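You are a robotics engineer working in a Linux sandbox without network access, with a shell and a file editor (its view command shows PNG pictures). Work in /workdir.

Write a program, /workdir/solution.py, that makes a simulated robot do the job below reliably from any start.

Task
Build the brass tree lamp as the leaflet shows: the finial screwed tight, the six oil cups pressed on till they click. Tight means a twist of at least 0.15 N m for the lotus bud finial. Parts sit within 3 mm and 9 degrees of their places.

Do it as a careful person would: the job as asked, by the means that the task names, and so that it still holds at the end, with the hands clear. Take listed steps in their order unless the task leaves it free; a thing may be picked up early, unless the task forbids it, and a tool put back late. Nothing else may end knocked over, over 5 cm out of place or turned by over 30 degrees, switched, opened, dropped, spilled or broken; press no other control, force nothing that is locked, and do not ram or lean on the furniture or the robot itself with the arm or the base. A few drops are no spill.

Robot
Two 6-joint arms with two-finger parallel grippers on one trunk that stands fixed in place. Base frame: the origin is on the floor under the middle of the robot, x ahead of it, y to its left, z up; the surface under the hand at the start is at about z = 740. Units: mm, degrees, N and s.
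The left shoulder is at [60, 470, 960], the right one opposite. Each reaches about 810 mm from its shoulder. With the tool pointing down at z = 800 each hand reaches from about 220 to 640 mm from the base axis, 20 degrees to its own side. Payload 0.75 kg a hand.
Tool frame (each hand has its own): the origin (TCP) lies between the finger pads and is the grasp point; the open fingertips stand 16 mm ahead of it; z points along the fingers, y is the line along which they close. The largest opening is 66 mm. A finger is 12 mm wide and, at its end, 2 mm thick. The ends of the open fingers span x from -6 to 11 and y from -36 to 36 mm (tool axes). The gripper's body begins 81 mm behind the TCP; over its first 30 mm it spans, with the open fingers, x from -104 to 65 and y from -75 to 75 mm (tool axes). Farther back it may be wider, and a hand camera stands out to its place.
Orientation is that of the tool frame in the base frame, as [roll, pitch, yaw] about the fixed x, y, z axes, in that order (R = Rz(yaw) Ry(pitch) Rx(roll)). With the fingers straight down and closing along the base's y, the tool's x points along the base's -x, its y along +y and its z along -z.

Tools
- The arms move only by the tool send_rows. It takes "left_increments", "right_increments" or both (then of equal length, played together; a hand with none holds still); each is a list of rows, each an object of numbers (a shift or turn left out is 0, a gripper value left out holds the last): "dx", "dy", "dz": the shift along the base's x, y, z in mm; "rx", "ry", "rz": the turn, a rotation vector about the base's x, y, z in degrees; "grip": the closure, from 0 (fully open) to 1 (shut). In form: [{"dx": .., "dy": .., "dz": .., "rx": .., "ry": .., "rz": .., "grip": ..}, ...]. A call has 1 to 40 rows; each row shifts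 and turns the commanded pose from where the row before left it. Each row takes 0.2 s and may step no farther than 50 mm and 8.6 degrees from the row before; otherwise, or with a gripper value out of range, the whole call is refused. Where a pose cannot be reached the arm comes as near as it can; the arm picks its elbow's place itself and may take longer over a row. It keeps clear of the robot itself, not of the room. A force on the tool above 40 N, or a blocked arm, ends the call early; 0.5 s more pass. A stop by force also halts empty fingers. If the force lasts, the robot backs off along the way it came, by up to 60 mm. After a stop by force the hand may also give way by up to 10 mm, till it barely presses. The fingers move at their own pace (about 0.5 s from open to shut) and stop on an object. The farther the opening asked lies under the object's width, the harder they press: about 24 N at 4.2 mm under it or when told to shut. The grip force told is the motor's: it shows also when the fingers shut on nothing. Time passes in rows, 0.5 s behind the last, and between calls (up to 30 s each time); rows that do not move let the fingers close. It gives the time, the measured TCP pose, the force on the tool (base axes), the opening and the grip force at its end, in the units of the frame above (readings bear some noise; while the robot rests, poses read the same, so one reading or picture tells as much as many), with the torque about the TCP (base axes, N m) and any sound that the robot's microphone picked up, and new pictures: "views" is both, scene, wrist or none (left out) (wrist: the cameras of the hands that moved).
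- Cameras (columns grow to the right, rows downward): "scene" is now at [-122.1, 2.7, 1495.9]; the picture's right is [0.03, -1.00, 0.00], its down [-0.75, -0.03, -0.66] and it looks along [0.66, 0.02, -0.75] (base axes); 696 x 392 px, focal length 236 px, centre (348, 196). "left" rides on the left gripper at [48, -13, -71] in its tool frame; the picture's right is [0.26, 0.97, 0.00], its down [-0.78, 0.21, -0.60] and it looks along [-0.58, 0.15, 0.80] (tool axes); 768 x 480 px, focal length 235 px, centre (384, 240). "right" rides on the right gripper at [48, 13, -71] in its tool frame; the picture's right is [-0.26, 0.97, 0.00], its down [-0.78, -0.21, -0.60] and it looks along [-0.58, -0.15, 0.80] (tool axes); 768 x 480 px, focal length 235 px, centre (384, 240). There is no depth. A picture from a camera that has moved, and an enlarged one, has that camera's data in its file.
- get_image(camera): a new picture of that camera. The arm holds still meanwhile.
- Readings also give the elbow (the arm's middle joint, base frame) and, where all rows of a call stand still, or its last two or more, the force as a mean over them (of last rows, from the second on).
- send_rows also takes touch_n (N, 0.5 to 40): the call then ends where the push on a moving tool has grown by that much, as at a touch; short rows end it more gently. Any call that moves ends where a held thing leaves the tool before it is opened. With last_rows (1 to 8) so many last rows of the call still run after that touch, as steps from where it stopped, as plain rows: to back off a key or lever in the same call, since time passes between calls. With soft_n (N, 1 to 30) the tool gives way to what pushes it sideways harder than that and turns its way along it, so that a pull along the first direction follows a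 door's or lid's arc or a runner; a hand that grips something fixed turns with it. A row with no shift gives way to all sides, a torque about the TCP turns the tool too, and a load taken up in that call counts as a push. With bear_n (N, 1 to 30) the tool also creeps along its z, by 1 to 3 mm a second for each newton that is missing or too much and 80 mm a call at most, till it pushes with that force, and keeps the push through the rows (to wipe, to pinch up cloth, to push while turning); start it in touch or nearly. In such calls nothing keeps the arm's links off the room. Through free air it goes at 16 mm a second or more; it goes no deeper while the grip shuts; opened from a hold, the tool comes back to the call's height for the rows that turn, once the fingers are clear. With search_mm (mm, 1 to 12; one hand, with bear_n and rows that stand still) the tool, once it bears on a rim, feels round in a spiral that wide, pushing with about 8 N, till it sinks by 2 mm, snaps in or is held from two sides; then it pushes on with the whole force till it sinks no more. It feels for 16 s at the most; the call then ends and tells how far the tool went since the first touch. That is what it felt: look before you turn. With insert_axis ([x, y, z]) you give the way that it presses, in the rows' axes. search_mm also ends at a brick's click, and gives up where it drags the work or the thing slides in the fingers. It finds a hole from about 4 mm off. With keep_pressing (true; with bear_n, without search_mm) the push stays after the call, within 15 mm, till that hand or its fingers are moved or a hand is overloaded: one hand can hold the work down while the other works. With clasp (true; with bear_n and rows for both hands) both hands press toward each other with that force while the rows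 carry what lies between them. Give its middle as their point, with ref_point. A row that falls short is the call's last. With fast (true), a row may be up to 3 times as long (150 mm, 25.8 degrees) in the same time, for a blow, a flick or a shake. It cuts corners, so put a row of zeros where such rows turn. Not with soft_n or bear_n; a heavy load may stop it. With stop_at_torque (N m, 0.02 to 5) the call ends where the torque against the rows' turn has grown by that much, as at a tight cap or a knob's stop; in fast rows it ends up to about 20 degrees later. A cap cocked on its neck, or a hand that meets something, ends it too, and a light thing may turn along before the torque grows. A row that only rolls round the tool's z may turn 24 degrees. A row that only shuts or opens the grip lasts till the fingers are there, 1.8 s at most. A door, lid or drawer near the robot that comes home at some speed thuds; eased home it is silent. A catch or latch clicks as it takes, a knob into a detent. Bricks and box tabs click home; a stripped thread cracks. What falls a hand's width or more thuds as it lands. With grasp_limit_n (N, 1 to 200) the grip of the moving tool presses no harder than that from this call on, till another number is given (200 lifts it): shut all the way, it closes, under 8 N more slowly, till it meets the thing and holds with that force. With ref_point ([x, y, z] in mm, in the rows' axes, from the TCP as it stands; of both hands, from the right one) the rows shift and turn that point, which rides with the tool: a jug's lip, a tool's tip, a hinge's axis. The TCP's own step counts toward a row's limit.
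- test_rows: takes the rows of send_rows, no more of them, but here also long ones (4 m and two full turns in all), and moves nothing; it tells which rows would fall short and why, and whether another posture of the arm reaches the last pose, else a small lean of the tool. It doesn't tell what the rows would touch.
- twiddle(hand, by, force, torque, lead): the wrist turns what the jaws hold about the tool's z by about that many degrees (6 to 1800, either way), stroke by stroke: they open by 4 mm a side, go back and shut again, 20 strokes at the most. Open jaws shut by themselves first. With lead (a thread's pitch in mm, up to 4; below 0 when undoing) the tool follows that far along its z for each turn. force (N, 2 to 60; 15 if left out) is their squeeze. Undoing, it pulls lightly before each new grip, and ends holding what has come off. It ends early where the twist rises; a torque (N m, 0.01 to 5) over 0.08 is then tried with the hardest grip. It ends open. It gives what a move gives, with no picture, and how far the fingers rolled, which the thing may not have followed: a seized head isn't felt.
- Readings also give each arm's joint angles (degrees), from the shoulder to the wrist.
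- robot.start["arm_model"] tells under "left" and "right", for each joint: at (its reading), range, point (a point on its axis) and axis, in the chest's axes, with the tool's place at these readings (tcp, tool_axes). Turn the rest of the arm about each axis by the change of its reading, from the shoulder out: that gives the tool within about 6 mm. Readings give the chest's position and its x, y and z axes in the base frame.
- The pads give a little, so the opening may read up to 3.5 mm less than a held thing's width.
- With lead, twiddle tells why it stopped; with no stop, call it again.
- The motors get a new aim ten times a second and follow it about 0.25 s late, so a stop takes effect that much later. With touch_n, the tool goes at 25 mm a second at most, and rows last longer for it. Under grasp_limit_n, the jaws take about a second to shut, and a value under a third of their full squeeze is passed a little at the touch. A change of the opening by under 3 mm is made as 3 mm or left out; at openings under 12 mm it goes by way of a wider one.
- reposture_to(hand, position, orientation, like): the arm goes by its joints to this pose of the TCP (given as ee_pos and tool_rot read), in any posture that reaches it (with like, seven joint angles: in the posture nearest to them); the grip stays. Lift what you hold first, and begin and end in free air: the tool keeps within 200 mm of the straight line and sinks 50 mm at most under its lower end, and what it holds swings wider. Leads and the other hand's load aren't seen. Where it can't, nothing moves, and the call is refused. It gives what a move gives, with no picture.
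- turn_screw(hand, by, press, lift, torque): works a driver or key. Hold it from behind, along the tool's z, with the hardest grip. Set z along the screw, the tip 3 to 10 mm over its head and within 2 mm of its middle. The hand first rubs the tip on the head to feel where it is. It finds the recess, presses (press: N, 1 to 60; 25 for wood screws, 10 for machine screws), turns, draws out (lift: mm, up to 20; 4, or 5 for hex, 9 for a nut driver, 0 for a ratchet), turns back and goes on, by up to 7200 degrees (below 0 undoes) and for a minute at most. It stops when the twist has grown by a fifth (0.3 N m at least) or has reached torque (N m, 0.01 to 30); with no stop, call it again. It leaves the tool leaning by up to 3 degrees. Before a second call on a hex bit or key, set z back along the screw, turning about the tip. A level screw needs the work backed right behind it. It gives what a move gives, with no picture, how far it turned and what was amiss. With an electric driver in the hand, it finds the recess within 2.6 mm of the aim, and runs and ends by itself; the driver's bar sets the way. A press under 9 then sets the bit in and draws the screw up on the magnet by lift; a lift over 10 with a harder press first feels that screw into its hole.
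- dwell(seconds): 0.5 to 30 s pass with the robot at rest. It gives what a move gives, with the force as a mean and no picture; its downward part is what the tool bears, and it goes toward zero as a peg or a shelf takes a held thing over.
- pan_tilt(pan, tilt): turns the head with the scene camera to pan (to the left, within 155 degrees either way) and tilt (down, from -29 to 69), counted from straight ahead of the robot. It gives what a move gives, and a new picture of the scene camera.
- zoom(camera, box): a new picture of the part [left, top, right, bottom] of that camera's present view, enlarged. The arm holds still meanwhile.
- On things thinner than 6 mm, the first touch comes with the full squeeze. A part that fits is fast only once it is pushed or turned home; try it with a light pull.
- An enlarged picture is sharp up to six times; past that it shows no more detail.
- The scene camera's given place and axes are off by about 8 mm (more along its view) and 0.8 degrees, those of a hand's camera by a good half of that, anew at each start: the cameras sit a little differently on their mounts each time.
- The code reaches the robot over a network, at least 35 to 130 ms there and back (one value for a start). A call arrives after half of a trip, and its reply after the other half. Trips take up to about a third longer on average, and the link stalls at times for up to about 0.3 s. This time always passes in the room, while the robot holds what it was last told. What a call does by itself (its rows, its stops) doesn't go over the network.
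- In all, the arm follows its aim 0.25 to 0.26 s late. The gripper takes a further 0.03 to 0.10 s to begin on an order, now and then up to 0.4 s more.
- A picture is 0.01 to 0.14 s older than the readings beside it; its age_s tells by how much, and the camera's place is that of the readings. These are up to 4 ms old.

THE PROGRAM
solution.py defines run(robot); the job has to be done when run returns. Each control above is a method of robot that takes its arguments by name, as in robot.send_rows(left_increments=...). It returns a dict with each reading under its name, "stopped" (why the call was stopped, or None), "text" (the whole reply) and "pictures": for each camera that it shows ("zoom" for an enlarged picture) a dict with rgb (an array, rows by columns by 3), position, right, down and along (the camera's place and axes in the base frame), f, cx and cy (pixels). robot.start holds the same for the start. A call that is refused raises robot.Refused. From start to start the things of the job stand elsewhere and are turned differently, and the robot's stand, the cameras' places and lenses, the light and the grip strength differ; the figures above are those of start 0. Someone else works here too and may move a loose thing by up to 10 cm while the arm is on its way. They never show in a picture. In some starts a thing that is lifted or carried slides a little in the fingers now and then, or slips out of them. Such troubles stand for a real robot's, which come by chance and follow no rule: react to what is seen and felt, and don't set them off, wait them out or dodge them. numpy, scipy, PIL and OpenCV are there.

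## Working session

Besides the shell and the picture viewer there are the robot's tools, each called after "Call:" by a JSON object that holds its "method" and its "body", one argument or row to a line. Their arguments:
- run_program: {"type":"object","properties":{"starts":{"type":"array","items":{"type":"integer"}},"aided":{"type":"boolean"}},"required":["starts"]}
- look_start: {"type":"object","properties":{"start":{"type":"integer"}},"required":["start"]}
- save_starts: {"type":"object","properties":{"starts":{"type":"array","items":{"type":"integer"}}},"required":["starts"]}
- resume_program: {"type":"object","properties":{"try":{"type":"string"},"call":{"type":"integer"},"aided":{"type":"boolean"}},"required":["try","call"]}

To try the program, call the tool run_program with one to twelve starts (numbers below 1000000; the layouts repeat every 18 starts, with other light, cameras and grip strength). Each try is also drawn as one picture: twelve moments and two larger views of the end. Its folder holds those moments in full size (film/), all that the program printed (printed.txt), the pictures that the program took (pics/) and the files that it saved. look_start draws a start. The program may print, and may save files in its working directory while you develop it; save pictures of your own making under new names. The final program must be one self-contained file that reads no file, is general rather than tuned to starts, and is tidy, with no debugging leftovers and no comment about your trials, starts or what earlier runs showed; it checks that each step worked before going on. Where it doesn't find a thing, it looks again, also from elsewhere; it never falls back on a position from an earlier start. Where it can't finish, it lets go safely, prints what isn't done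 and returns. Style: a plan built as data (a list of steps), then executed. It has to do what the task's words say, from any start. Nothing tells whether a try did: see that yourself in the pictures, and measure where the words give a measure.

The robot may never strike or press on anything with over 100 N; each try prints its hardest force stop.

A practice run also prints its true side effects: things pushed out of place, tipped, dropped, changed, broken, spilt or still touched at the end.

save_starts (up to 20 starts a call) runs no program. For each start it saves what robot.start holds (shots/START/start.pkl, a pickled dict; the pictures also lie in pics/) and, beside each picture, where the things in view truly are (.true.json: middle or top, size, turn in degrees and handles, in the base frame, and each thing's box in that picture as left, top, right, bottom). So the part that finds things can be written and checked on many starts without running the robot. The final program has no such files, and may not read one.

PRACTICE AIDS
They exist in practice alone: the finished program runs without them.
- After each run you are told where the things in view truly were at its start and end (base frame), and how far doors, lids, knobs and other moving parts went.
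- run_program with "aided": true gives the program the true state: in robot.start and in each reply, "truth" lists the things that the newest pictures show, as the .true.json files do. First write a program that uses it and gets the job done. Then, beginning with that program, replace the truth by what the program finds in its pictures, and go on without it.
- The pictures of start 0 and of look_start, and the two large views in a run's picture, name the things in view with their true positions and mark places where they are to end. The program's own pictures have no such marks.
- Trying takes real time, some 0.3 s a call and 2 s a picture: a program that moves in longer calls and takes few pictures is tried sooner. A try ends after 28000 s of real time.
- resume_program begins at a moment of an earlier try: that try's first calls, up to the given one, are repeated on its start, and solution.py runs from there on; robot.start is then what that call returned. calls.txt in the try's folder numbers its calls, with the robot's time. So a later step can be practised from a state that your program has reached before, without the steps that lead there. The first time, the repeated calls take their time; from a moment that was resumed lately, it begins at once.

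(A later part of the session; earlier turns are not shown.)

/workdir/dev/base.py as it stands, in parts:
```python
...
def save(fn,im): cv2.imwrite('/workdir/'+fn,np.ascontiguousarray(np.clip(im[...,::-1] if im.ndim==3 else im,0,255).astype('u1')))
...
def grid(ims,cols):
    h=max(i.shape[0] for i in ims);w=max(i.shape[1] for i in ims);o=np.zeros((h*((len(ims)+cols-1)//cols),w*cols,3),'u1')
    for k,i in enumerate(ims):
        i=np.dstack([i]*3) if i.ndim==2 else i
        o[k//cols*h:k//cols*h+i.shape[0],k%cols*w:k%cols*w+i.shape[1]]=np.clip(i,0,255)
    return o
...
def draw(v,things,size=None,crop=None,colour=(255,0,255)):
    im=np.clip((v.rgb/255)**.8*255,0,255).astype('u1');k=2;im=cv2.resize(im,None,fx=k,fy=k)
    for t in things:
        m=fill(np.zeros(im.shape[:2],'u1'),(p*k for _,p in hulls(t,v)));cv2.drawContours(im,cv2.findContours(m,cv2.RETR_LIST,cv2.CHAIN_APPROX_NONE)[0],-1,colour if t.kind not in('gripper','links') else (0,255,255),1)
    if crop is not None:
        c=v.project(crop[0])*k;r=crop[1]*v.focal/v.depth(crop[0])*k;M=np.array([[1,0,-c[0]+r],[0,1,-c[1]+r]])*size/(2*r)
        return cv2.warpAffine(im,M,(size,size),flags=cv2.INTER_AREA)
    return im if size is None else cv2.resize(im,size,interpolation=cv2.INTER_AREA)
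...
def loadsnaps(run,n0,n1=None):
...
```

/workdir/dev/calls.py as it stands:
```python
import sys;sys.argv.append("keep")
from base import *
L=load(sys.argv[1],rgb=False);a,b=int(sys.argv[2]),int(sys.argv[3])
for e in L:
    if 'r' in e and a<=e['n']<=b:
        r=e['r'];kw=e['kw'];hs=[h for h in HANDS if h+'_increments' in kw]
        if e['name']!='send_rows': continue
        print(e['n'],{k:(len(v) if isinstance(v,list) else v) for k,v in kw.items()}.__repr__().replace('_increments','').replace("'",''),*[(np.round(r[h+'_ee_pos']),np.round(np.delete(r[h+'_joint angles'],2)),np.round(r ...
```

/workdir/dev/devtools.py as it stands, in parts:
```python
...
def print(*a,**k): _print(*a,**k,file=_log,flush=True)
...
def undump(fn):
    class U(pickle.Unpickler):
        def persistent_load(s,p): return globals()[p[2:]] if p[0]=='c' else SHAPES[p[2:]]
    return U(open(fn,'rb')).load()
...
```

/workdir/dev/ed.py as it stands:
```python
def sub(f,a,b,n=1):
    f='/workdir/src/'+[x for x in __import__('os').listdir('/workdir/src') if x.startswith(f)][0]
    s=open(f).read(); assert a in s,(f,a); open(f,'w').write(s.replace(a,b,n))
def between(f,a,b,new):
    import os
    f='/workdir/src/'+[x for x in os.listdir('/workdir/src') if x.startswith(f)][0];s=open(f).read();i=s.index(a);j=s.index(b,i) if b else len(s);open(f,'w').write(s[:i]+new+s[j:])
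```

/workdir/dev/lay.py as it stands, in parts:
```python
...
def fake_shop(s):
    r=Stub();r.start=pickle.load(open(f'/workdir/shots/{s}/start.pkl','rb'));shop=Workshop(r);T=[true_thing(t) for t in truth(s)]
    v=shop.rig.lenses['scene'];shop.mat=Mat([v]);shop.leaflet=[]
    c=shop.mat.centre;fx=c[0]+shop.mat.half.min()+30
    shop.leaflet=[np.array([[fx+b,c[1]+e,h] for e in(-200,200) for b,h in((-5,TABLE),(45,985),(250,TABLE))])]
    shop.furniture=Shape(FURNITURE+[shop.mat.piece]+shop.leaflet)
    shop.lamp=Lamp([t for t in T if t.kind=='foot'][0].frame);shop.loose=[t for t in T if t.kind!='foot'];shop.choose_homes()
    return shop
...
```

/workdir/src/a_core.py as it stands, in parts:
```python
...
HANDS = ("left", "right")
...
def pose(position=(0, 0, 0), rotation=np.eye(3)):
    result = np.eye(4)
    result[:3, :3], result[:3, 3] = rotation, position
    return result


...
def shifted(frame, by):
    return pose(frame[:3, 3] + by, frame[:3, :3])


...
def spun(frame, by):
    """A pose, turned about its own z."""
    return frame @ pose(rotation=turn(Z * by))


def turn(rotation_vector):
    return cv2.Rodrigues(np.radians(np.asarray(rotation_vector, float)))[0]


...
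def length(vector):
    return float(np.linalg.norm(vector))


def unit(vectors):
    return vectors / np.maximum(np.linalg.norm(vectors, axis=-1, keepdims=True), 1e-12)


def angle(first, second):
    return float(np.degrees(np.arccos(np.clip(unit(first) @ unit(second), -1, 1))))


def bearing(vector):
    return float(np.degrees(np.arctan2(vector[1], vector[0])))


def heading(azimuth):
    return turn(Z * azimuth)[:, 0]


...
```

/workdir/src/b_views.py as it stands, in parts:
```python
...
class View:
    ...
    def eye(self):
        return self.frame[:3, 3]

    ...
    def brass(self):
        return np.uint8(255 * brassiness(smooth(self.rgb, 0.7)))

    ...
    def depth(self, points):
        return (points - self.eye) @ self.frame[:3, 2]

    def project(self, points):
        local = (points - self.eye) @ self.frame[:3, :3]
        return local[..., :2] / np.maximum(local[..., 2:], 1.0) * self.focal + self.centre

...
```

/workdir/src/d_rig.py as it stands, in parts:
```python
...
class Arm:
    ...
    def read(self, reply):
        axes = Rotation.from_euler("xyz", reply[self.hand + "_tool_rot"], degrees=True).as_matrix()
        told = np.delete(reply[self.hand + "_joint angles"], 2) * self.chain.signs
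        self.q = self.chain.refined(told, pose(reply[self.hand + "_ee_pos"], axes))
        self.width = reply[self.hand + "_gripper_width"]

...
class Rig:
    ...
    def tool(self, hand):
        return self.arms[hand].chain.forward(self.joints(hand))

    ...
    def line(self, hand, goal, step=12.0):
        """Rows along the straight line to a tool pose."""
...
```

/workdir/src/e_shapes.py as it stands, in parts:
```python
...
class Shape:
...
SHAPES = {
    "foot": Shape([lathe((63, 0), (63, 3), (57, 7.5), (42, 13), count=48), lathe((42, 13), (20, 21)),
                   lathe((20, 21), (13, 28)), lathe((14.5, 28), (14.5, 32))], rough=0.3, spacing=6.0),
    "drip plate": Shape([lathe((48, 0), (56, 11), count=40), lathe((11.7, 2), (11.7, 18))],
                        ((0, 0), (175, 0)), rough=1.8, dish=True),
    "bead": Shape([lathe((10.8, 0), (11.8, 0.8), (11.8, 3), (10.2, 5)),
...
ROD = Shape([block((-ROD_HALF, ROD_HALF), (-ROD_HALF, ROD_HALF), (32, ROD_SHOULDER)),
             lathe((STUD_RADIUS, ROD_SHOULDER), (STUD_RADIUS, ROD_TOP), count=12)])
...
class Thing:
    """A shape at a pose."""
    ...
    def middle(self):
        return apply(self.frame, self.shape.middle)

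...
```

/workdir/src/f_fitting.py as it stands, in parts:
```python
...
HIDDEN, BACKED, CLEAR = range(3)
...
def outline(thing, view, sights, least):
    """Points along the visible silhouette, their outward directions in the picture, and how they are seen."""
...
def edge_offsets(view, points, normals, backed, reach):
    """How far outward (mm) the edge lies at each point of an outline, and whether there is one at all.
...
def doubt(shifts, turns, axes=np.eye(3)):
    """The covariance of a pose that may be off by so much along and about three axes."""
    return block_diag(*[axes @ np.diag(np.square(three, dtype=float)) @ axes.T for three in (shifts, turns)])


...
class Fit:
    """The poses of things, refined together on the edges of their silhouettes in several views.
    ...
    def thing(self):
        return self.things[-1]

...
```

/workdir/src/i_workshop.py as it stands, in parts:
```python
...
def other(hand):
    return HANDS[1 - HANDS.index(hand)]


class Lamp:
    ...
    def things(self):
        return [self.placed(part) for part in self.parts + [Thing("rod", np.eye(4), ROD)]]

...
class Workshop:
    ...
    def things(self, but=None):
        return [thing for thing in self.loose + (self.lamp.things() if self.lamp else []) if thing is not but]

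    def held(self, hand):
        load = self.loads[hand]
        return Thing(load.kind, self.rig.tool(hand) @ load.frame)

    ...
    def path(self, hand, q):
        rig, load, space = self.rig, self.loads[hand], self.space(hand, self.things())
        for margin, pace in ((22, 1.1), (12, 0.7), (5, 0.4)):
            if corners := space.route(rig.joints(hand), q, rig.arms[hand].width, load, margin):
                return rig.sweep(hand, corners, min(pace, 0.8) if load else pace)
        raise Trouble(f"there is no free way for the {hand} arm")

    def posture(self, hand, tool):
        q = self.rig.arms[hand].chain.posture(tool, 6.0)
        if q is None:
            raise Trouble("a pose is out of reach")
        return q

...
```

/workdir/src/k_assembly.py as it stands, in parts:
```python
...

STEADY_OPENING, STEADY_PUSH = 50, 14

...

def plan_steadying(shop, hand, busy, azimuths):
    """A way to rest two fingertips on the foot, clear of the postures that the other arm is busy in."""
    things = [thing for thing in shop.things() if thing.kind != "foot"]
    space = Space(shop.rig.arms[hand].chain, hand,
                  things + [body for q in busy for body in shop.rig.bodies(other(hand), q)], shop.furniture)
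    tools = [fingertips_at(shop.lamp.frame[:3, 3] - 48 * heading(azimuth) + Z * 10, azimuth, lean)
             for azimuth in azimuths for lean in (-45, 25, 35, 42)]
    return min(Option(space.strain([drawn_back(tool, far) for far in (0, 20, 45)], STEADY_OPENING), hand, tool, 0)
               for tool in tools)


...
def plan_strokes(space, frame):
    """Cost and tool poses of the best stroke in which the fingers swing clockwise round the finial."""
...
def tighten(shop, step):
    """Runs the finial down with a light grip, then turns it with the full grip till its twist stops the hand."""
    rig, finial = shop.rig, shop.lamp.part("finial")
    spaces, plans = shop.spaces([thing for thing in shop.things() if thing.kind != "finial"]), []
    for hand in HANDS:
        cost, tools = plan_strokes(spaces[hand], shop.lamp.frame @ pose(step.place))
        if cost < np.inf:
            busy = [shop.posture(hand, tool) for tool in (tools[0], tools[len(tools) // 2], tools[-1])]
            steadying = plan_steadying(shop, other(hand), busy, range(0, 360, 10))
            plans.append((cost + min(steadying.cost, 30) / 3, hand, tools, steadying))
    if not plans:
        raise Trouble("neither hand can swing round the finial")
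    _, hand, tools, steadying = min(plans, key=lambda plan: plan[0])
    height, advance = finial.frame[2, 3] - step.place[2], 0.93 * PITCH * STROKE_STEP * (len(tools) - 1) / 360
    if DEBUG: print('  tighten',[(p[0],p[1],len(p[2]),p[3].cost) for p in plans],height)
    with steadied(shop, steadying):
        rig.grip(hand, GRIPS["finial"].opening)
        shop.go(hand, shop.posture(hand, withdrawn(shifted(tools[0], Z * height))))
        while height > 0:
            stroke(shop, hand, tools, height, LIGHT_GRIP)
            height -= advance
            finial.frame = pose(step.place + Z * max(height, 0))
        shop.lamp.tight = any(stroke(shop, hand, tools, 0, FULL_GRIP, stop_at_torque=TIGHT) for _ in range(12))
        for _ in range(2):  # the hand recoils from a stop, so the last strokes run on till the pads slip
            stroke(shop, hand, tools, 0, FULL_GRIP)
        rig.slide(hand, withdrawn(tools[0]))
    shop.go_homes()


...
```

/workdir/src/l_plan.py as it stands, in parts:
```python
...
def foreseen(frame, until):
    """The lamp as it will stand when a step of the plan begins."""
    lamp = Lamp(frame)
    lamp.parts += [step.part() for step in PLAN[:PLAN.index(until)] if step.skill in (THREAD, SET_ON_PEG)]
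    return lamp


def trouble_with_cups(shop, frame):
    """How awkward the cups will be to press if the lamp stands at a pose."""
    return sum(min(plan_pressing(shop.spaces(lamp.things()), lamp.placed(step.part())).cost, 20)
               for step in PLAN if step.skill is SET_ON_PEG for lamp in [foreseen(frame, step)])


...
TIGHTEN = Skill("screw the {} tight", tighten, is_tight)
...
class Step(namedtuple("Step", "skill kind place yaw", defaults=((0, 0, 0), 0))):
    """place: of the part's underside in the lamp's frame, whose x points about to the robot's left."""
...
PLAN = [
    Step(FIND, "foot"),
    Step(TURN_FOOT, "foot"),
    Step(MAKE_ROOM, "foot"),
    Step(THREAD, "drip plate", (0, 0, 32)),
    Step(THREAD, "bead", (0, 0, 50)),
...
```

```bash
cd /workdir && python3 - <<'E'
import sys; sys.path.insert(0,'dev')
from ed import *
sub('k','STEADY_OPENING, STEADY_PUSH = 50, 14','STEADY_OPENING, STEADY_PUSH = 30, 14')
sub('k','''def plan_steadying(shop, hand, busy, azimuths):''','''def plan_steadying(shop, hand, busy):''')
sub('k','''- 48 * heading(azimuth) + Z * 10, azimuth, lean)
             for azimuth in azimuths for lean in (-45, 25, 35, 42)]''','''- 53.5 * heading(azimuth) + Z * 9, azimuth, lean)
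             for azimuth in range(0, 360, 5) for lean in (48, 52, 56)]''')
sub('k','plan_steadying(shop, other(hand), busy, range(0, 360, 10))','plan_steadying(shop, other(hand), busy)')
E
cat dev/lay.py; cat > dev/t51.py <<'E'
from lay import *
step=Step(TIGHTEN,'finial',(0,0,218))
for s in sys.argv[1:]:
    if '_' in s: shop=undump(s,13)
    else:
        shop=fake_shop(int(s));f0=shop.lamp.frame;f0=pose(f0[:3,3],turn(Z*(45+(bearing(f0[:3,0])-45)%90)))
        by=min((0,12,-12,22,-22),key=lambda by:trouble_with_cups(shop,spun(f0,by))+abs(by)/12)
        shop.lamp=foreseen(spun(f0,by),PLAN[13]);shop.loose=[t for t in shop.loose if t.kind=='cup']
    spaces=shop.spaces([t for t in shop.things() if t.kind!='finial']);out=[];t0=time.time()
    for hand in HANDS:
        cost,tools=plan_strokes(spaces[hand],shop.lamp.frame@pose(step.place))
        if cost==np.inf: out.append((hand,'inf'));continue
        busy=[shop.posture(hand,t) for t in (tools[0],tools[len(tools)//2],tools[-1])]
        o=plan_steadying(shop,other(hand),busy)
        out.append((hand,round(cost,1),len(tools),round(o.cost,1),round(bearing(o.tool[:3,2])),round(angle(-o.tool[:3,2],Z))))
    print(s,shop.lamp.frame[:2,3].round(),out,round(time.time()-t0),flush=True)
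E
export OMP_NUM_THREADS=1; (cd dev; python3 t51.py 036_start{23,25,26,27,29,34,20} 0 1 3 > ../a.txt 2>&1 &  python3 t51.py 4 6 10 12 13 14 15 17 > ../b.txt 2>&1; wait); cat a.txt b.txt | sed 's/np.float64//g'
```

```text
from base import *
def true_thing(t):
    k=KIND[t['name']];sh=SHAPES[k]
    if k=='foot': return Thing(k,pose([*t['centre'][:2],749],turn(Z*t['yaw'])))
    if k in PEG_REACH: R=turn(Z*t['yaw'])
    elif t['tilt']>30: R=turn(Z*t['yaw'])@turn(Y*t['tilt'])
    elif t['tilt']>3: R=turn(X*t['tilt'])
    else: R=turn(Z*t['yaw'])
    return Thing(k,pose(t['centre']-R@sh.middle,R))
class Stub: pass
def fake_shop(s):
    r=Stub();r.start=pickle.load(open(f'/workdir/shots/{s}/start.pkl','rb'));shop=Workshop(r);T=[true_thing(t) for t in truth(s)]
    v=shop.rig.lenses['scene'];shop.mat=Mat([v]);shop.leaflet=[]
    c=shop.mat.centre;fx=c[0]+shop.mat.half.min()+30
    shop.leaflet=[np.array([[fx+b,c[1]+e,h] for e in(-200,200) for b,h in((-5,TABLE),(45,985),(250,TABLE))])]
    shop.furniture=Shape(FURNITURE+[shop.mat.piece]+shop.leaflet)
    shop.lamp=Lamp([t for t in T if t.kind=='foot'][0].frame);shop.loose=[t for t in T if t.kind!='foot'];shop.choose_homes()
    return shop
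STACK=[('drip plate',32,0),('bead',50,0),('long arm',76,0),('bead',92,0),('middle arm',118,90),('bead',134,0),('short arm',160,0),('bead',176,0),('top bowl',202,0),('finial',218,0)]
036_start23 [534.   4.] [('left', (2.2), 14, (3.8), 30, 52), ('right', (2.7), 11, (2.5), -70, 56)] 1
036_start25 [380. 115.] [('left', (1.7), 14, (5.8), 45, 48), ('right', (2.7), 11, (2.4), -130, 56)] 1
036_start26 [472.  13.] [('left', (1.7), 14, (2.2), 5, 56), ('right', (1.7), 14, (2.2), 5, 56)] 1
036_start27 [ 433. -124.] [('left', (3.7), 11, (2.3), 120, 56), ('right', (1.7), 14, (3.7), -25, 48)] 1
036_start29 [470.  32.] [('left', (1.7), 14, (3.5), 105, 52), ('right', (1.8), 14, (2.5), -15, 56)] 1
036_start34 [407.  35.] [('left', (1.7), 14, (3.0), 45, 56), ('right', (1.7), 14, (3.4), -65, 56)] 1
036_start20 [479.  14.] [('left', (1.7), 14, (2.8), -5, 52), ('right', (1.8), 14, (2.8), -65, 56)] 1
0 [463. 141.] [('left', (1.7), 14, (3.2), 35, 52), ('right', (4.1), 8, (3.0), 20, 52)] 1
1 [518.  42.] [('left', (1.7), 14, (3.2), 30, 52), ('right', (2.9), 11, (2.8), -25, 56)] 1
3 [460.  28.] [('left', (1.7), 14, (2.3), 5, 56), ('right', (1.8), 14, (2.3), 5, 56)] 1
4 [478.  24.] [('left', (1.7), 14, (2.9), 65, 56), ('right', (1.8), 14, (4.3), -20, 48)] 1
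6 [478. -70.] [('left', (2.8), 11, (2.3), -20, 56), ('right', (1.7), 14, (2.3), -20, 56)] 1
10 [473. -44.] [('left', (2.0), 14, (2.2), -10, 56), ('right', (1.7), 14, (2.2), -10, 56)] 1
12 [484. -72.] [('left', (3.0), 11, (2.2), -20, 56), ('right', (1.7), 14, (2.3), -15, 56)] 1
13 [462.  89.] [('left', (1.6), 14, (2.7), 35, 56), ('right', (3.1), 11, (2.3), 25, 56)] 1
14 [ 479. -160.] [('left', 'inf'), ('right', (1.7), 14, (3.7), -40, 52)] 0
15 [527.   1.] [('left', (2.3), 14, (2.2), 0, 56), ('right', (2.6), 14, (2.2), 0, 56)] 1
17 [530. -35.] [('left', (3.3), 11, (3.6), -10, 48), ('right', (1.7), 14, (2.4), -75, 56)] 1
```

```bash
cd /workdir && ./tr 036_start25 3 4 150 | grep -v "closely\|^rod" | sed -n 1,110p
```

```text
STEP 3 put the drip plate on the rod at (0, 0, 32) call 33 cpu 39
 choose drip plate [521. -54. 759.] {'r-30': ((1.7), (7.9), 107), 'r40': ((1.6), (3.6), 61), 'r50': ((1.7), (3.6), 61), 'r60': ((1.9), (1.9), 15)}
 slide [ 0.3 0.5 -2.1] [-0.2 0. 0.1] {'rest': 2} 
 slide [-1. 0.8 -1.9] [0.1 0.3 0.2] {'rest': 2} 
 slide [-0.8 -1. -1.2] [-0.1 -0.1 0. ] {'rest': 2} 
 slide [-0.6 0.7 -1. ] [ 0.2 -0. -0.1] {'rest': 2} 
 slide [-0.5 -0. -2. ] [-0.2 0.1 0.4] {'rest': 2} 
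 slide [-0.1 -0.1 -0.6] [ 0.3 0.3 -0.1] {'rest': 2} 
 gripped 22.1 [1.22 0.15 0.44]
 slide [-1.3 -2.7 -6.8] [-0.4 0.4 -0.2] {'rest': 0} 
 slide [-2.2 -2.9 -7.8] [-0.6 0.7 -0.5] {} 
 slide [-0.9 0.8 -2.7] [-0.1 -0. 0.3] {'rest': 2} 
 slide [-1.4 0.3 -2.6] [-0.5 0.2 0.3] {'rest': 2} 
 slide [-0.3 0.8 3.3] [ 0.3 -0.1 -0.1] {'rest': 2} 
 slide [-0. -0. -0.7] [ 0.1 0. -0.1] {'rest': 2} 
 find drip plate 0.61 [233.] [-0.5 -0. -2.1 0.7 -2.2 -0. ]
 lamp [376.82 112. 749.48] 107.5 2 2 [ 0. 151.] [ 0. 234.] [ 0.3 -0.4 0. 0. 0. -0. -0.1 0.1 -0.1 0. -0.1 -0. 0.2 -0.8 0. 0.1]
 load drip plate 0.61 [0.9 0.4 1. 0. 0. 0. 1.5 0.8 0.6 0.5 0.6 0.5]
 slide [-0.2 0.7 0.1] [-0. 0.2 0.2] {'rest': 2} 
 slide [-0.1 0.6 -0.3] [0. 0.2 0.1] {'rest': 2} 
 find drip plate 0.61 [233.] [ 0. 0.1 -0.2 -0. -0. 0. ]
 lamp [376.76 112.09 749.48] 107.5 2 2 [ 0. 153.] [ 0. 233.] [-0.1 0.1 -0. -0. -0. -0. 0. 0.1 0. -0. -0. 0. 0.1 -0.8 0. 0.1]
 load drip plate 0.62 [0.9 0.4 1. 0. 0. 0. 1.4 0.8 0.6 0.5 0.6 0.5]
 slide [-0. 0.6 1.5] [-0. 0.2 0. ] {'rest': 2} 
 slide [ 0.1 0.6 -0.8] [-0.1 -0.2 0.1] {'rest': 2} 
 slide [-0. -1.5 -2.7] [-0.5 -0.1 -0.2] {'rest': 2} 
 slide [ 0. 0. -2.1] [-0. 0.2 0.2] {'rest': 2} 
 slide [0.2 0. 1.7] [ 0.2 0.1 -0.1] {'rest': 2} 
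 slide [0.6 1.3 7.9] [ 0.5 -1.3 0.3] {'touching': True, 'rest': 2} 
 wiggle drip plate 1.0 7.894935626164624
 slide [ 1. -0.1 7.7] [ 0.7 -0.6 -0. ] {'touching': True, 'rest': 2} 
 wiggle drip plate 1.7 7.692332826995312
 slide [2.1 0.3 7.7] [ 1. -0.8 -0.1] {'touching': True, 'rest': 2} 
Trouble (put the drip plate on the rod at (0, 0, 32)): the drip plate sticks on the rod
 slide [-0.9 0.1 -1.8] [ 0.1 -0.2 -0.1] {'touching': True} 
 slide [-1. 0.1 -2.8] [-0.4 -0.1 0.1] {} 
 slide [ 0.1 -0.7 -3. ] [0. 0.2 0. ] {'rest': 2} 
 slide [1.5 0.5 1.3] [ 0.2 -0.6 -0.1] {'touching': True, 'rest': 2} 
 slide [ 0.8 1. -0.3] [ 0. -0.2 -0.2] {} 
 lamp [376.63 113.08 749.88] 107.5 3 0 [172.] [436.] [-0.1 1. 0.4 0. -0. -0. 0.8 0.2 0. 0. 0.6 0.2]
 lamp [376.46 112.8 749.97] 108.0 3 3 [168.] [433.] [-0.2 -0.3 0.1 0. -0. 0. 0.5 -0.4 -0. 0.2 0.8 -0.2]
 placed drip plate 0.03 [510.] [-0.1 -0. -0.5 0. -0. 0. ]
 bare 4.37 score -0.41
 choose drip plate [492. -35. 758.] {'l40': ((2.2), (3.8), 61), 'l50': ((2.0), (3.8), 61), 'l60': ((2.1), (2.1), 15), 'r-40': ((2.4), (6.1), 107), 'r-
 slide [ 0.8 0.6 -0.2] [ 0.4 -0.2 -0.1] {'rest': 2} 
 slide [-0.3 0.1 -0.6] [ 0. 0.1 -0.1] {'rest': 2} 
 slide [ 0. 1.1 -0.2] [0.1 0.1 0.4] {'rest': 2} 
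 slide [ 0.5 0. -0.9] [ 0.1 -0. 0.1] {'rest': 2} 
 gripped 21.9 [ 0.87 0.04 -0.54]
 slide [-1.8 -2.4 -8.1] [-0.5 0.3 -0.2] {'rest': 0} 
 slide [-0.8 -1.9 -7.3] [-0.6 0.3 -0.1] {} 
 slide [-0.4 0.7 0.3] [ 0.1 -0.1 0.1] {'rest': 2} 
 find drip plate 0.63 [231.] [-0.6 -0. -2.6 0.7 -2.4 -0. ]
 lamp [376.89 111.97 749.97] 108.0 2 2 [ 0. 155.] [ 0. 231.] [ 0.4 -0.8 -0. 0. 0. -0. -0.1 0.1 -0.2 -0.1 -0.1 -0. 0.2 -0.8 0. 0.1]
 load drip plate 0.63 [0.9 0.4 1. 0. 0. 0. 1.5 0.8 0.6 0.5 0.6 0.5]
 slide [-1.1 0.6 0.3] [ 0.1 -0. 0.5] {'rest': 2} 
 slide [-0.3 0.6 1.6] [ 0.3 -0.1 0.3] {'rest': 2} 
 slide [-0.1 0.2 1. ] [-0.1 0.4 -0.2] {'rest': 2} 
 find drip plate 0.63 [233.] [ 0. 0.1 0.1 -0.1 0.2 0. ]
 lamp [377. 111.99 749.97] 108.0 2 2 [ 0. 158.] [ 0. 233.] [ 0.1 0. -0. -0. 0. 0. -0. 0.1 -0. -0.1 0. 0. 0.1 -0.9 0. 0.1]
 load drip plate 0.64 [0.9 0.4 1. 0. 0. 0. 1.5 0.8 0.6 0.5 0.6 0.5]
 slide [-0.2 1.2 -2.1] [-0.1 0.1 -0. ] {'rest': 2} 
 slide [ 0.1 0.9 -2.1] [-0.2 -0. -0.1] {'rest': 2} 
 slide [-0.6 -0.4 -1.4] [0.1 0.1 0. ] {'rest': 2} 
 slide [-0. -0.4 4.9] [ 0.4 -0. -0.3] {'rest': 2} 
 slide [-0.2 -1. -1.3] [-0.2 -0. -0. ] {'rest': 2} 
 slide [-1.2 0.2 6.4] [ 0.3 -0.6 0.1] {'touching': True, 'rest': 2} 
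 wiggle drip plate 1.0 6.365631340743562
 slide [-2.7 -0. 0.4] [ 0.3 0.2 -0.2] {'touching': True, 'rest': 2} 
 slide [-3.5 0.6 0.5] [0.3 0.3 0.2] {'touching': True, 'rest': 2} 
 slide [-2.3 0.8 9.4] [ 0.6 -0.4 0.1] {'touching': True, 'rest': 2} 
 wiggle drip plate 1.0 9.398649873972204
 slide [-2.2 0. 8.6] [ 0.7 -0.1 0. ] {'touching': True, 'rest': 2} 
 wiggle drip plate 1.7 8.55740992017843
 slide [-1.5 0.6 8.3] [ 0.8 -0.2 -0. ] {'touching': True, 'rest': 2} 
Trouble (put the drip plate on the rod at (0, 0, 32)): the drip plate sticks on the rod
 slide [ 1.2 -0.7 2.1] [ 0.3 -0. -0.6] {'touching': True} 
 slide [-1.5 -0.5 -1.7] [-0.3 0.4 0. ] {} 
 slide [ 0.8 0.9 -0.1] [ 0.1 -0.1 -0.1] {'rest': 2} 
 slide [1. 1.7 1.9] [-0.1 -0.5 0.6] {'touching': True, 'rest': 2} 
 slide [2.1 0.2 2.5] [ 0.4 -0.6 0.2] {} 
 lamp [377.17 113.56 750.1 ] 108.0 3 0 [179.] [441.] [ 0.2 1.6 0.1 0. -0. -0. 1. -0.2 -0.2 -0.1 0.5 0. ]
 lamp [377.02 113.38 750.11] 108.0 3 3 [175.] [436.] [-0.2 -0.2 0. 0. -0. 0. 0.7 -0.6 -0.2 0.1 0.8 -0.3]
 placed drip plate 0.03 [510.] [-0.1 -0. -0.8 0. -0. -0. ]
 bare 5.07 score -0.48
 choose drip plate [491. -33. 758.] {'l40': ((2.1), (3.8), 61), 'l50': ((1.9), (3.8), 61), 'l60': ((2.1), (2.1), 15), 'r-40': ((2.3), (6.1), 107), 'r4
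 slide [-0.6 -1. -2.5] [-0.4 0.2 0.2] {'rest': 2} 
 slide [0.4 0.6 1.1] [ 0.4 -0. 0.3] {'rest': 2} 
 slide [-0.3 -0.9 -1.9] [0. 0. 0.1] {'rest': 2} 
 slide [-0.2 -0.5 -1.9] [ 0. 0. -0.1] {'rest': 2} 
 slide [ 0.8 0.2 -1.4] [0.1 0.2 0.3] {'rest': 2} 
 slide [ 0.1 -1.5 -1.3] [-0.1 0.4 0.2] {'rest': 2} 
 slide [0.6 0. 1.8] [ 0.1 -0.3 0. ] {'rest': 2} 
 slide [ 0.1 0.6 -0.3] [-0. -0.2 0.1] {'rest': 2} 
 gripped 21.9 [-0.34 -1.08 -0.16]
 slide [-1.2 -2.4 -7. ] [-0.3 0.6 -0.3] {'rest': 0} 
 slide [-2.3 -2.4 -6.5] [-0.3 0.6 -0.2] {} 
 slide [-0.9 -0.3 -2.2] [-0.1 0.3 0.2] {'rest': 2} 
 find drip plate 0.65 [231.] [-0.4 0. -2.1 0.6 -2.6 -0. ]
 lamp [377.72 112.7 750.11] 108.0 2 2 [ 0. 167.] [ 0. 233.] [ 0.7 -0.7 0. 0. 0. -0. 0.2 0.2 -0.3 -0.2 -0. -0. 0.3 -0.9 0. 0.1]
 load drip plate 0.67 [0.9 0.4 1. 0. 0. 0. 1.4 0.8 0.6 0.5 0.6 0.5]
 slide [-1.7 0. -0.3] [-0.1 0.2 0. ] {'rest': 2} 
 slide [-0.1 0.5 0.5] [ 0. 0.2 -0. ] {'rest': 2} 
 find drip plate 0.67 [233.] [ 0.3 0.2 0.1 -0.2 -0.1 0. ]
 lamp [377.72 112.8 750.11] 108.0 2 2 [ 0. 171.] [ 0. 233.] [-0. 0.1 -0. -0. -0. 0. 0.7 0.4 -0.4 -0.3 0.1 0. 0.3 -0.9 0. 0.1]
 load drip plate 0.69 [0.9 0.4 1. 0. 0. 0. 1.5 0.8 0.6 0.5 0.6 0.5]
 slide [ 0.4 1.2 -4.6] [-0.4 0.1 0.3] {'rest': 2} 
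 slide [ 0.4 -2.4 -2.3] [-0.7 0.2 -0.3] {'rest': 2} 
 slide [0.1 0.9 4.4] [ 0.5 -0.2 -0. ] {'rest': 2} 
 slide [-0.5 0.7 1. ] [ 0.4 0.1 -0. ] {'rest': 2} 
```

```bash
cd /workdir && cat dev/show.py; ls runs/036_start25/v_* | sed 's/.*v_//' | sort -n | head -40 | tr '\n' ' '; python3 dev/calls.py 036_start25 50 80 | cut -c1-200
```

```text
from base import *
V=loadsnaps(sys.argv[1],int(sys.argv[2]),int(sys.argv[3]));w=int(sys.argv[4]) if len(sys.argv)>4 else 440
print([(v.n,v.camera) for v in V])
save('m.png',grid([draw(v,v.things,(w,w*5//8)) for v in V],1320//w))
44_left.pkl 44_right.pkl 46_right.pkl 60_left.pkl 60_right.pkl 64_left.pkl 64_right.pkl 86_left.pkl 86_right.pkl 86_scene.pkl 97_left.pkl 97_right.pkl 99_right.pkl 108_left.pkl 108_right.pkl 113_left.pkl 113_right.pkl 139_left.pkl 139_right.pkl 139_scene.pkl 150_left.pkl 150_right.pkl 152_right.pkl 165_left.pkl 165_right.pkl 169_left.pkl 169_right.pkl 191_left.pkl 191_right.pkl 191_scene.pkl 203_left.pkl 203_right.pkl 203_scene.pkl 208_left.pkl 208_right.pkl 208_scene.pkl 218_left.pkl 218_right.pkl 223_left.pkl 223_right.pkl 50 {right: 3} (array([515., -66., 764.]), array([ 55.,  57.,  76., -83.,  47., 119.]), array([ 0.,  1., -2.]), 41.9)  
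51 {right: 2} (array([515., -66., 765.]), array([ 55.,  57.,  76., -83.,  47., 119.]), array([-1., -1., -0.]), 22.1)  
52 {right: 4} (array([514., -68., 778.]), array([ 55.,  55.,  78., -82.,  47., 117.]), array([ 2.,  4., -5.]), 22.1)  
53 {right: 6} (array([487., -68., 815.]), array([ 58.,  48.,  83., -78.,  49., 115.]), array([ 3.,  3., -5.]), 22.1)  
54 {right: 18} (array([ 377.,  106., 1008.]), array([ 73.,  43.,  51., -53.,  59.,  72.]), array([-2., -4., -2.]), 21.9)  
55 {right: 3} (array([376., 106., 999.]), array([ 73.,  43.,  52., -54.,  58.,  73.]), array([ 0.,  2., -1.]), 21.9)  
56 {right: 3} (array([ 376.,  106., 1000.]), array([ 73.,  43.,  52., -53.,  58.,  72.]), array([-1., -4., -4.]), 21.9)  
57 {right: 3} (array([ 377.,  106., 1005.]), array([ 73.,  43.,  51., -54.,  59.,  72.]), array([-1., -2., -3.]), 21.9)  
58 {right: 3} (array([ 377.,  106., 1001.]), array([ 73.,  43.,  52., -54.,  58.,  73.]), array([ 1.,  4., -2.]), 21.9)  
61 {right: 3} (array([378., 106., 998.]), array([ 73.,  44.,  50., -50.,  59.,  69.]), array([-3., -6., -3.]), 22.1)  
62 {right: 3} (array([378., 106., 998.]), array([ 73.,  44.,  50., -50.,  59.,  70.]), array([-0.,  2., -1.]), 22.1)  
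65 {right: 3} (array([378., 106., 998.]), array([ 73.,  44.,  50., -50.,  59.,  70.]), array([ 1.,  2., -3.]), 22.1)  
66 {right: 3} (array([378., 106., 995.]), array([ 73.,  44.,  51., -50.,  59.,  70.]), array([ 2.,  6., -2.]), 22.1)  
67 {right: 3} (array([378., 104., 993.]), array([ 73.,  44.,  51., -50.,  59.,  70.]), array([ 1.,  1., -4.]), 22.1)  
68 {right: 3} (array([378., 105., 994.]), array([ 73.,  44.,  51., -50.,  59.,  70.]), array([-1., -0., -4.]), 22.1)  
69 {right: 3} (array([378., 106., 998.]), array([ 73.,  44.,  50., -50.,  59.,  70.]), array([-0., -1., -4.]), 22.1)  
70 {right: 6} (array([379., 106., 993.]), array([ 73.,  44.,  52., -52.,  58.,  72.]), array([ 0., -1.,  6.]), 21.9)  
71 {right: 18} (array([380., 105., 993.]), array([ 73.,  43.,  53., -52.,  57.,  74.]), array([2., 6., 1.]), 21.9)  
72 {right: 5} (array([379., 105., 993.]), array([ 73.,  44.,  52., -52.,  58.,  72.]), array([-1., -6.,  0.]), 21.9)  
73 {right: 18} (array([380., 106., 993.]), array([ 72.,  43.,  53., -52.,  56.,  74.]), array([2., 6., 0.]), 21.9)  
74 {right: 5} (array([380., 105., 993.]), array([ 72.,  44.,  52., -52.,  58.,  73.]), array([-1., -6.,  0.]), 21.9)  
75 {right: 7} (array([ 379.,  106., 1021.]), array([ 73.,  43.,  48., -50.,  61.,  68.]), array([-0., -0., -4.]), 21.9)  
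76 {right: 23} (array([466., -47., 820.]), array([ 60.,  46.,  82., -74.,  49., 112.]), array([-0.,  0., -2.]), 21.9)  
77 {right: 5} (array([489., -48., 784.]), array([ 58.,  53.,  78., -76.,  47., 113.]), array([-2., -3., -0.]), 21.9)  
78 {right: 4} (array([490., -49., 770.]), array([ 58.,  55.,  77., -77.,  46., 115.]), array([-2., -4., -0.]), 21.9)  
79 {right: 4} (array([492., -48., 767.]), array([ 58.,  56.,  76., -78.,  47., 116.]), array([-3., -4.,  2.]), 21.9)  
80 {right: 2} (array([492., -48., 767.]), array([ 58.,  56.,  76., -78.,  47., 116.]), array([ 0., -1., -0.]), 41.9)  
```

```bash
cd /workdir && cat > dev/t53.py <<'E'
from base import *
run=sys.argv[1];ims=[]
shop=undump(run,int(sys.argv[2]))
for n in sys.argv[3:]:
  for v in loadsnaps(run,int(n)):
    ims.append(draw(v,v.things+[Thing('rod',shop.lamp.frame,ROD)],(660,412)));print(v.n,v.camera,v.eye.round())
save('m.png',grid(ims,2))
E
cd dev; python3 t53.py 036_start25 4 64 113 169
```

```text
64 left [ 198.  418. 1077.]
64 right [ 285.   96. 1003.]
113 right [ 285.   98. 1006.]
113 left [ 197.  418. 1078.]
169 left [ 197.  418. 1078.]
169 right [ 285.   99. 1005.]
```

View /workdir/m.png

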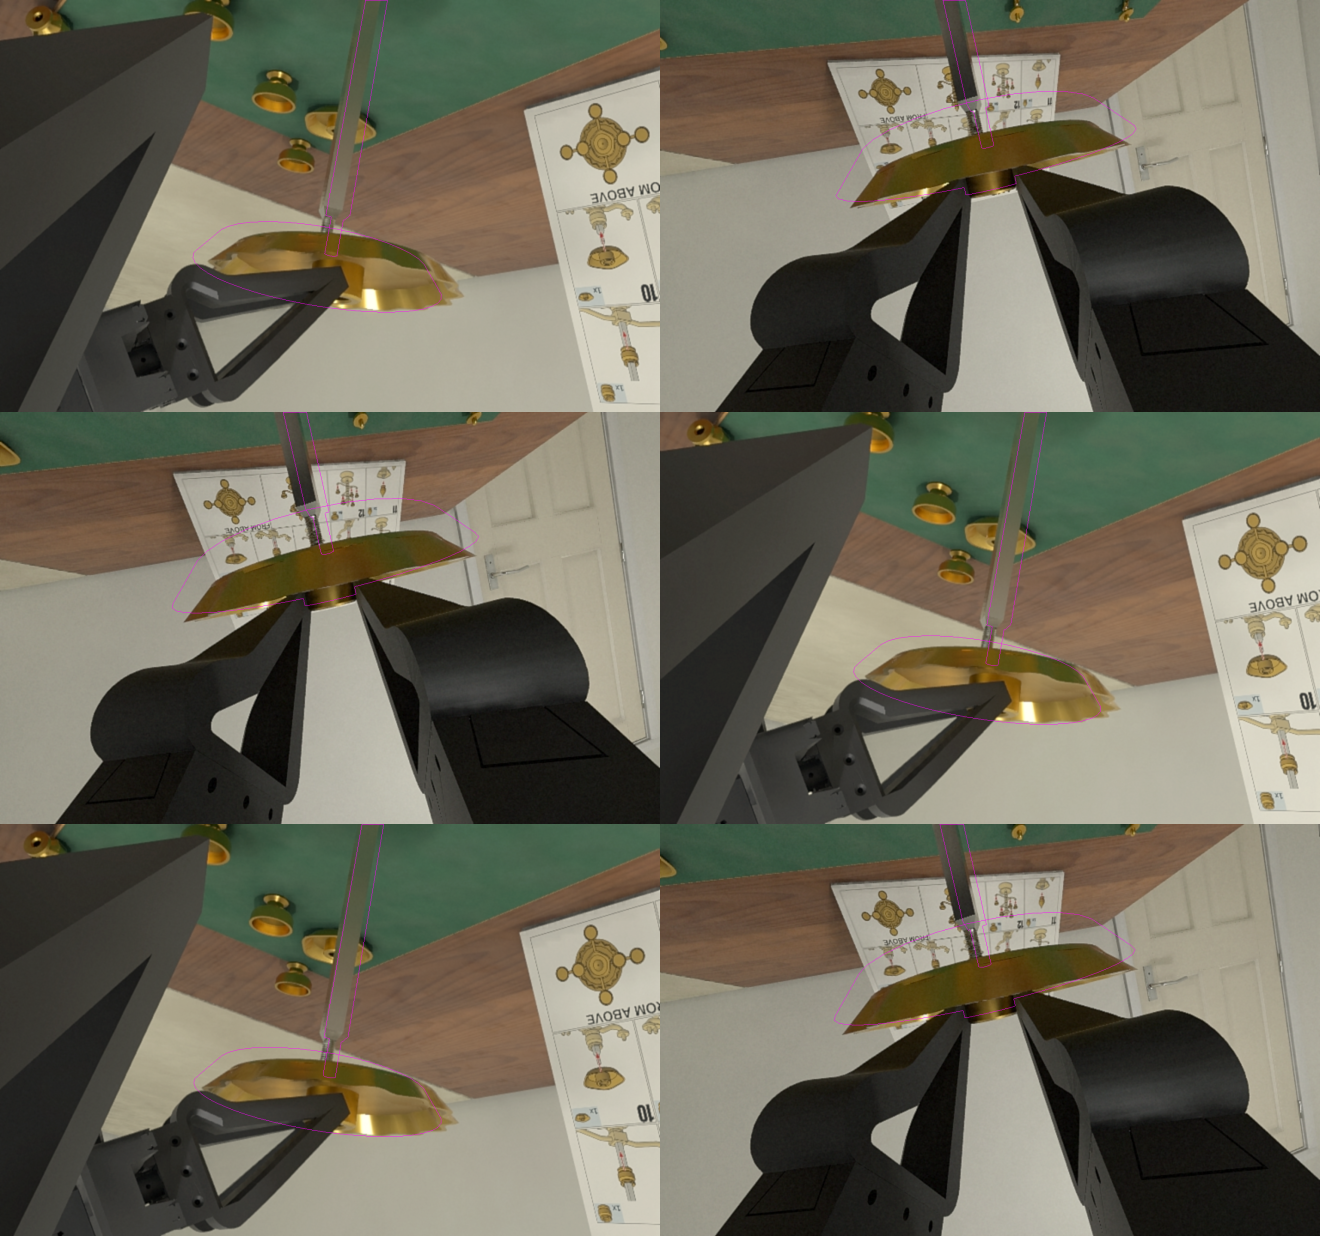

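```bash
cd /workdir && sed -n 56,70p dev/base.py; cat > dev/t54.py <<'E'
from base import *
run=sys.argv[1];ims=[]
shop=undump(run,int(sys.argv[2]));V=loadsnaps(run,int(sys.argv[3]));held=V[0].things[0];hand=sys.argv[4]
tool=V[0].tools[hand];away=unit(tool[:3,2]*[1,1,0])
D=doubt([2.0, 0.7, 2.0], [0.5, 2.5, 0.5], tool[:3, :3]);best=None
for d in (-4,0,3,6,9):
    f=Fit([(Thing(held.kind,shifted(held.frame,away*d)),D)],V,shop.things(),(4,2.5,1.5,1),least=BACKED)
    print(d,round(f.support,2),f.found,f.sought,((f.thing.middle-held.middle)@away).round(1),(f.thing.middle-held.middle).round(1),f.values[3:6].round(1),round(f.thing.tilt,1))
    if d in (0,6):
      for i,v in enumerate(V):
        im=np.clip(v.rgb*.6+v.brass[...,None]*.4,0,255).astype('u1').copy()
        p,n,s=outline(f.thing,v,f.sights[0,i],BACKED);off,seen=edge_offsets(v,p,n,s==BACKED,1+1.5*f.thing.shape.rough)
        for a,b,o,k,ss in zip(v.project(p),n,off*v.focal/v.depth(p),seen,s):
            cv2.circle(im,tuple(a.astype(int)),1,(255,0,255) if ss==CLEAR else (0,255,255),-1)
            if k: cv2.line(im,tuple(a.astype(int)),tuple((a+b*o).astype(int)),(255,0,0),1)
        ims.append(cv2.resize(im,(660,412),interpolation=cv2.INTER_AREA))
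save('m.png',grid(ims,len(V)))
E
cd dev; python3 t54.py 036_start25 3 64 right
```

```text
def loadsnaps(run,n0,n1=None):
    d=glob.glob(f'/workdir/runs/{run}*')[0];out=[];st=load(run,rgb=False)[0]['r'];ch={h:Chain(h,st) for h in HANDS}
    for f in sorted(glob.glob(d+'/v_*.pkl'),key=lambda f:int(f.split('/v_')[1].split('_')[0])):
        n=int(f.split('/v_')[1].split('_')[0])
        if n0<=n<=(n1 or n0):
            v=View.__new__(View);v.__dict__=pickle.load(open(f,'rb'));v.n=n;v.robot=[]
            for h in HANDS:
                e,w,t=ch[h].links(v.qs[h]);v.robot+=[Thing('gripper',t,gripper(h,round(v.widths[h]))),Thing('links',np.eye(4),Shape([tube(ch[h].shoulder,e,42),tube(e,w,42)]))]
            v.things=[Thing(k,f) for k,f in v.things];out.append(v)
    return out
def undump(run,i):
    class U(pickle.Unpickler):
        def persistent_load(s,p): return globals()[p[2:]] if p[0]=='c' else SHAPES[p[2:]]
    return U(open(glob.glob(f'/workdir/runs/{run}*/shop{i}.pkl')[0],'rb')).load()
-4 0.56 [138.25] [232.] -3.3 [-3.2 -1.   0.5] [-0.1  0.3  0. ] 0.6
0 0.61 [151.96] [233.] 0.1 [ 0.   0.1 -0.2] [-0. -0.  0.] 0.2
3 0.64 [159.12] [232.] 2.7 [ 2.5  1.  -0.7] [ 0.  -0.3 -0. ] 0.1
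6 0.71 [175.58] [232.] 6.0 [ 5.6  2.1 -1.6] [-0.1 -0.4 -0. ] 0.2
9 0.74 [183.05] [232.] 8.5 [ 8.1  2.8 -2.2] [-0.1 -0.6 -0. ] 0.4
```

View /workdir/m.png

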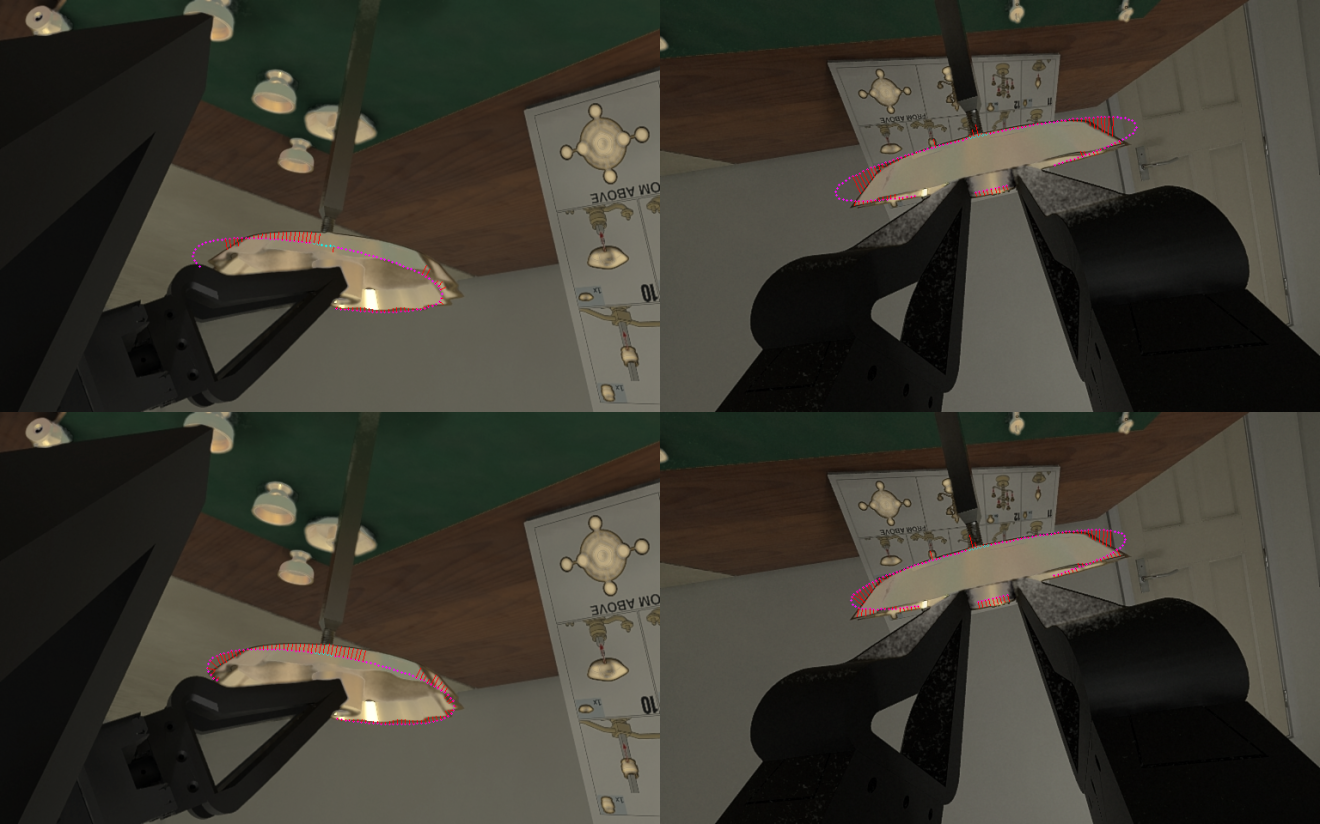

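```bash
cd /workdir && cat > dev/t55.py <<'E'
from base import *
import re
FULL={k:Shape(SHAPES[k].pieces,rough=float(sys.argv[2]) if k=='drip plate' else SHAPES[k].rough) for k in('drip plate','top bowl')}
kind=sys.argv[1];ims=[]
for run in sys.argv[3:]:
  log=open(f'/workdir/runs/{run}/log.txt').read();i=3 if kind=='drip plate' else 11
  m=re.search(f'STEP {i} .* call (\d+)',log)
  if not m: continue
  a=int(m[1]);m=re.search(f'STEP {i+1} .* call (\d+)',log);b=int(m[1]) if m else a+100
  shop=undump(run,i);A=[v for v in loadsnaps(run,a,b) if v.things[0].kind==kind and v.things[0].middle[2]>970]
  for n in sorted({v.n for v in A})[:2]:
    V=[v for v in A if v.n==n];held=V[0].things[0];hand=min(HANDS,key=lambda h:length(V[0].tools[h][:3,3]-held.middle))
    tool=V[0].tools[hand];away=unit(tool[:3,2]*[1,1,0]);D=doubt([2.0, 0.7, 2.0], [0.5, 2.5, 0.5], tool[:3, :3]);out=[];fs=[]
    for d in (-4,0,5,10):
        f=Fit([(Thing(kind,shifted(held.frame,away*d),FULL[kind]),D)],V,shop.things(),(4,2.5,1.5,1),least=BACKED);fs.append(f)
        out.append(f'{f.support:.2f}:{(f.thing.middle-held.middle)@away:.1f},{(f.thing.middle-held.middle)[2]:.1f},{f.thing.tilt:.0f}°')
    print(run,n,hand[0],round(angle(-tool[:3,2],Z)),len(V),'  '.join(out),flush=True)
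  f=max(fs,key=lambda f:f.support)
  ims+=[draw(v,[f.thing],(440,275)) for v in V if v.camera!='scene']
save('m.png',grid(ims[:18],3))
E
cd dev; export OMP_NUM_THREADS=1; python3 t55.py "drip plate" 1.0 036_start{23,25,26,27,28,29,34,35,20} 2>&1 | grep -v Warn
```

```text
  m=re.search(f'STEP {i} .* call (\d+)',log)
  a=int(m[1]);m=re.search(f'STEP {i+1} .* call (\d+)',log);b=int(m[1]) if m else a+100
036_start23 56 r 60 2 0.61:-0.2,1.1,1°  0.79:4.4,0.2,1°  0.83:6.5,-0.3,1°  0.82:8.9,-0.5,1°
036_start23 61 r 56 2 0.37:-3.1,1.4,2°  0.73:4.3,2.0,5°  0.83:6.5,1.6,5°  0.80:9.1,1.2,5°
036_start25 60 r 60 2 0.68:0.9,0.2,3°  0.83:4.6,-0.2,2°  0.85:6.3,-0.3,2°  0.85:7.9,-0.5,2°
036_start25 64 r 57 2 0.39:-2.5,1.2,2°  0.82:4.9,1.6,5°  0.85:6.8,1.4,5°  0.85:8.5,1.1,4°
036_start26 92 r 60 3 0.81:-0.6,1.4,3°  0.83:0.9,1.7,1°  0.81:2.9,1.3,1°  0.78:4.8,1.2,1°
036_start26 99 r 64 3 0.83:0.1,2.5,2°  0.82:0.9,2.3,2°  0.82:3.0,2.3,2°  0.80:4.7,2.3,3°
036_start27 60 r 60 2 0.71:-1.0,2.3,1°  0.81:2.6,1.2,1°  0.85:5.8,0.7,1°  0.86:7.8,0.5,0°
036_start27 65 r 56 2 0.33:-3.6,0.4,0°  0.51:2.9,1.2,3°  0.84:5.6,0.9,4°  0.84:7.7,0.5,4°
036_start28 60 r 60 3 0.77:-1.3,2.1,0°  0.78:-0.1,2.0,0°  0.78:2.1,1.7,1°  0.71:5.9,1.5,1°
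036_start28 64 r 63 3 0.77:-0.3,3.2,3°  0.79:1.2,3.0,3°  0.80:3.1,2.8,4°  0.75:6.6,2.9,4°
036_start29 72 r 60 3 0.74:1.8,2.1,1°  0.78:4.3,2.0,1°  0.81:6.0,1.9,1°  0.80:7.6,1.9,2°
036_start29 78 r 63 3 0.80:-0.0,3.5,4°  0.81:1.4,3.4,4°  0.81:3.1,3.4,4°  0.68:5.5,1.7,2°
036_start34 56 r 60 3 0.59:0.7,-0.3,0°  0.76:5.0,1.7,0°  0.78:6.7,1.4,0°  0.78:8.6,1.2,1°
036_start34 61 r 57 3 0.68:0.0,1.1,2°  0.78:2.7,2.5,2°  0.79:4.5,2.2,2°  0.78:6.5,1.9,2°
036_start35 111 r 60 3 0.69:-2.8,2.0,1°  0.73:0.5,1.8,0°  0.74:2.5,1.5,1°  0.69:4.4,0.0,1°
036_start35 119 r 58 3 0.61:-2.9,2.3,1°  0.73:1.0,3.3,2°  0.71:4.0,2.3,3°  0.69:5.5,2.1,3°
036_start20 77 r 60 3 0.71:-1.2,1.1,2°  0.73:0.9,1.0,1°  0.75:3.8,0.9,1°  0.75:6.4,0.8,1°
036_start20 84 r 56 3 0.66:-0.5,1.5,3°  0.76:1.8,2.2,5°  0.76:4.4,2.1,3°  0.73:6.8,1.9,2°
```

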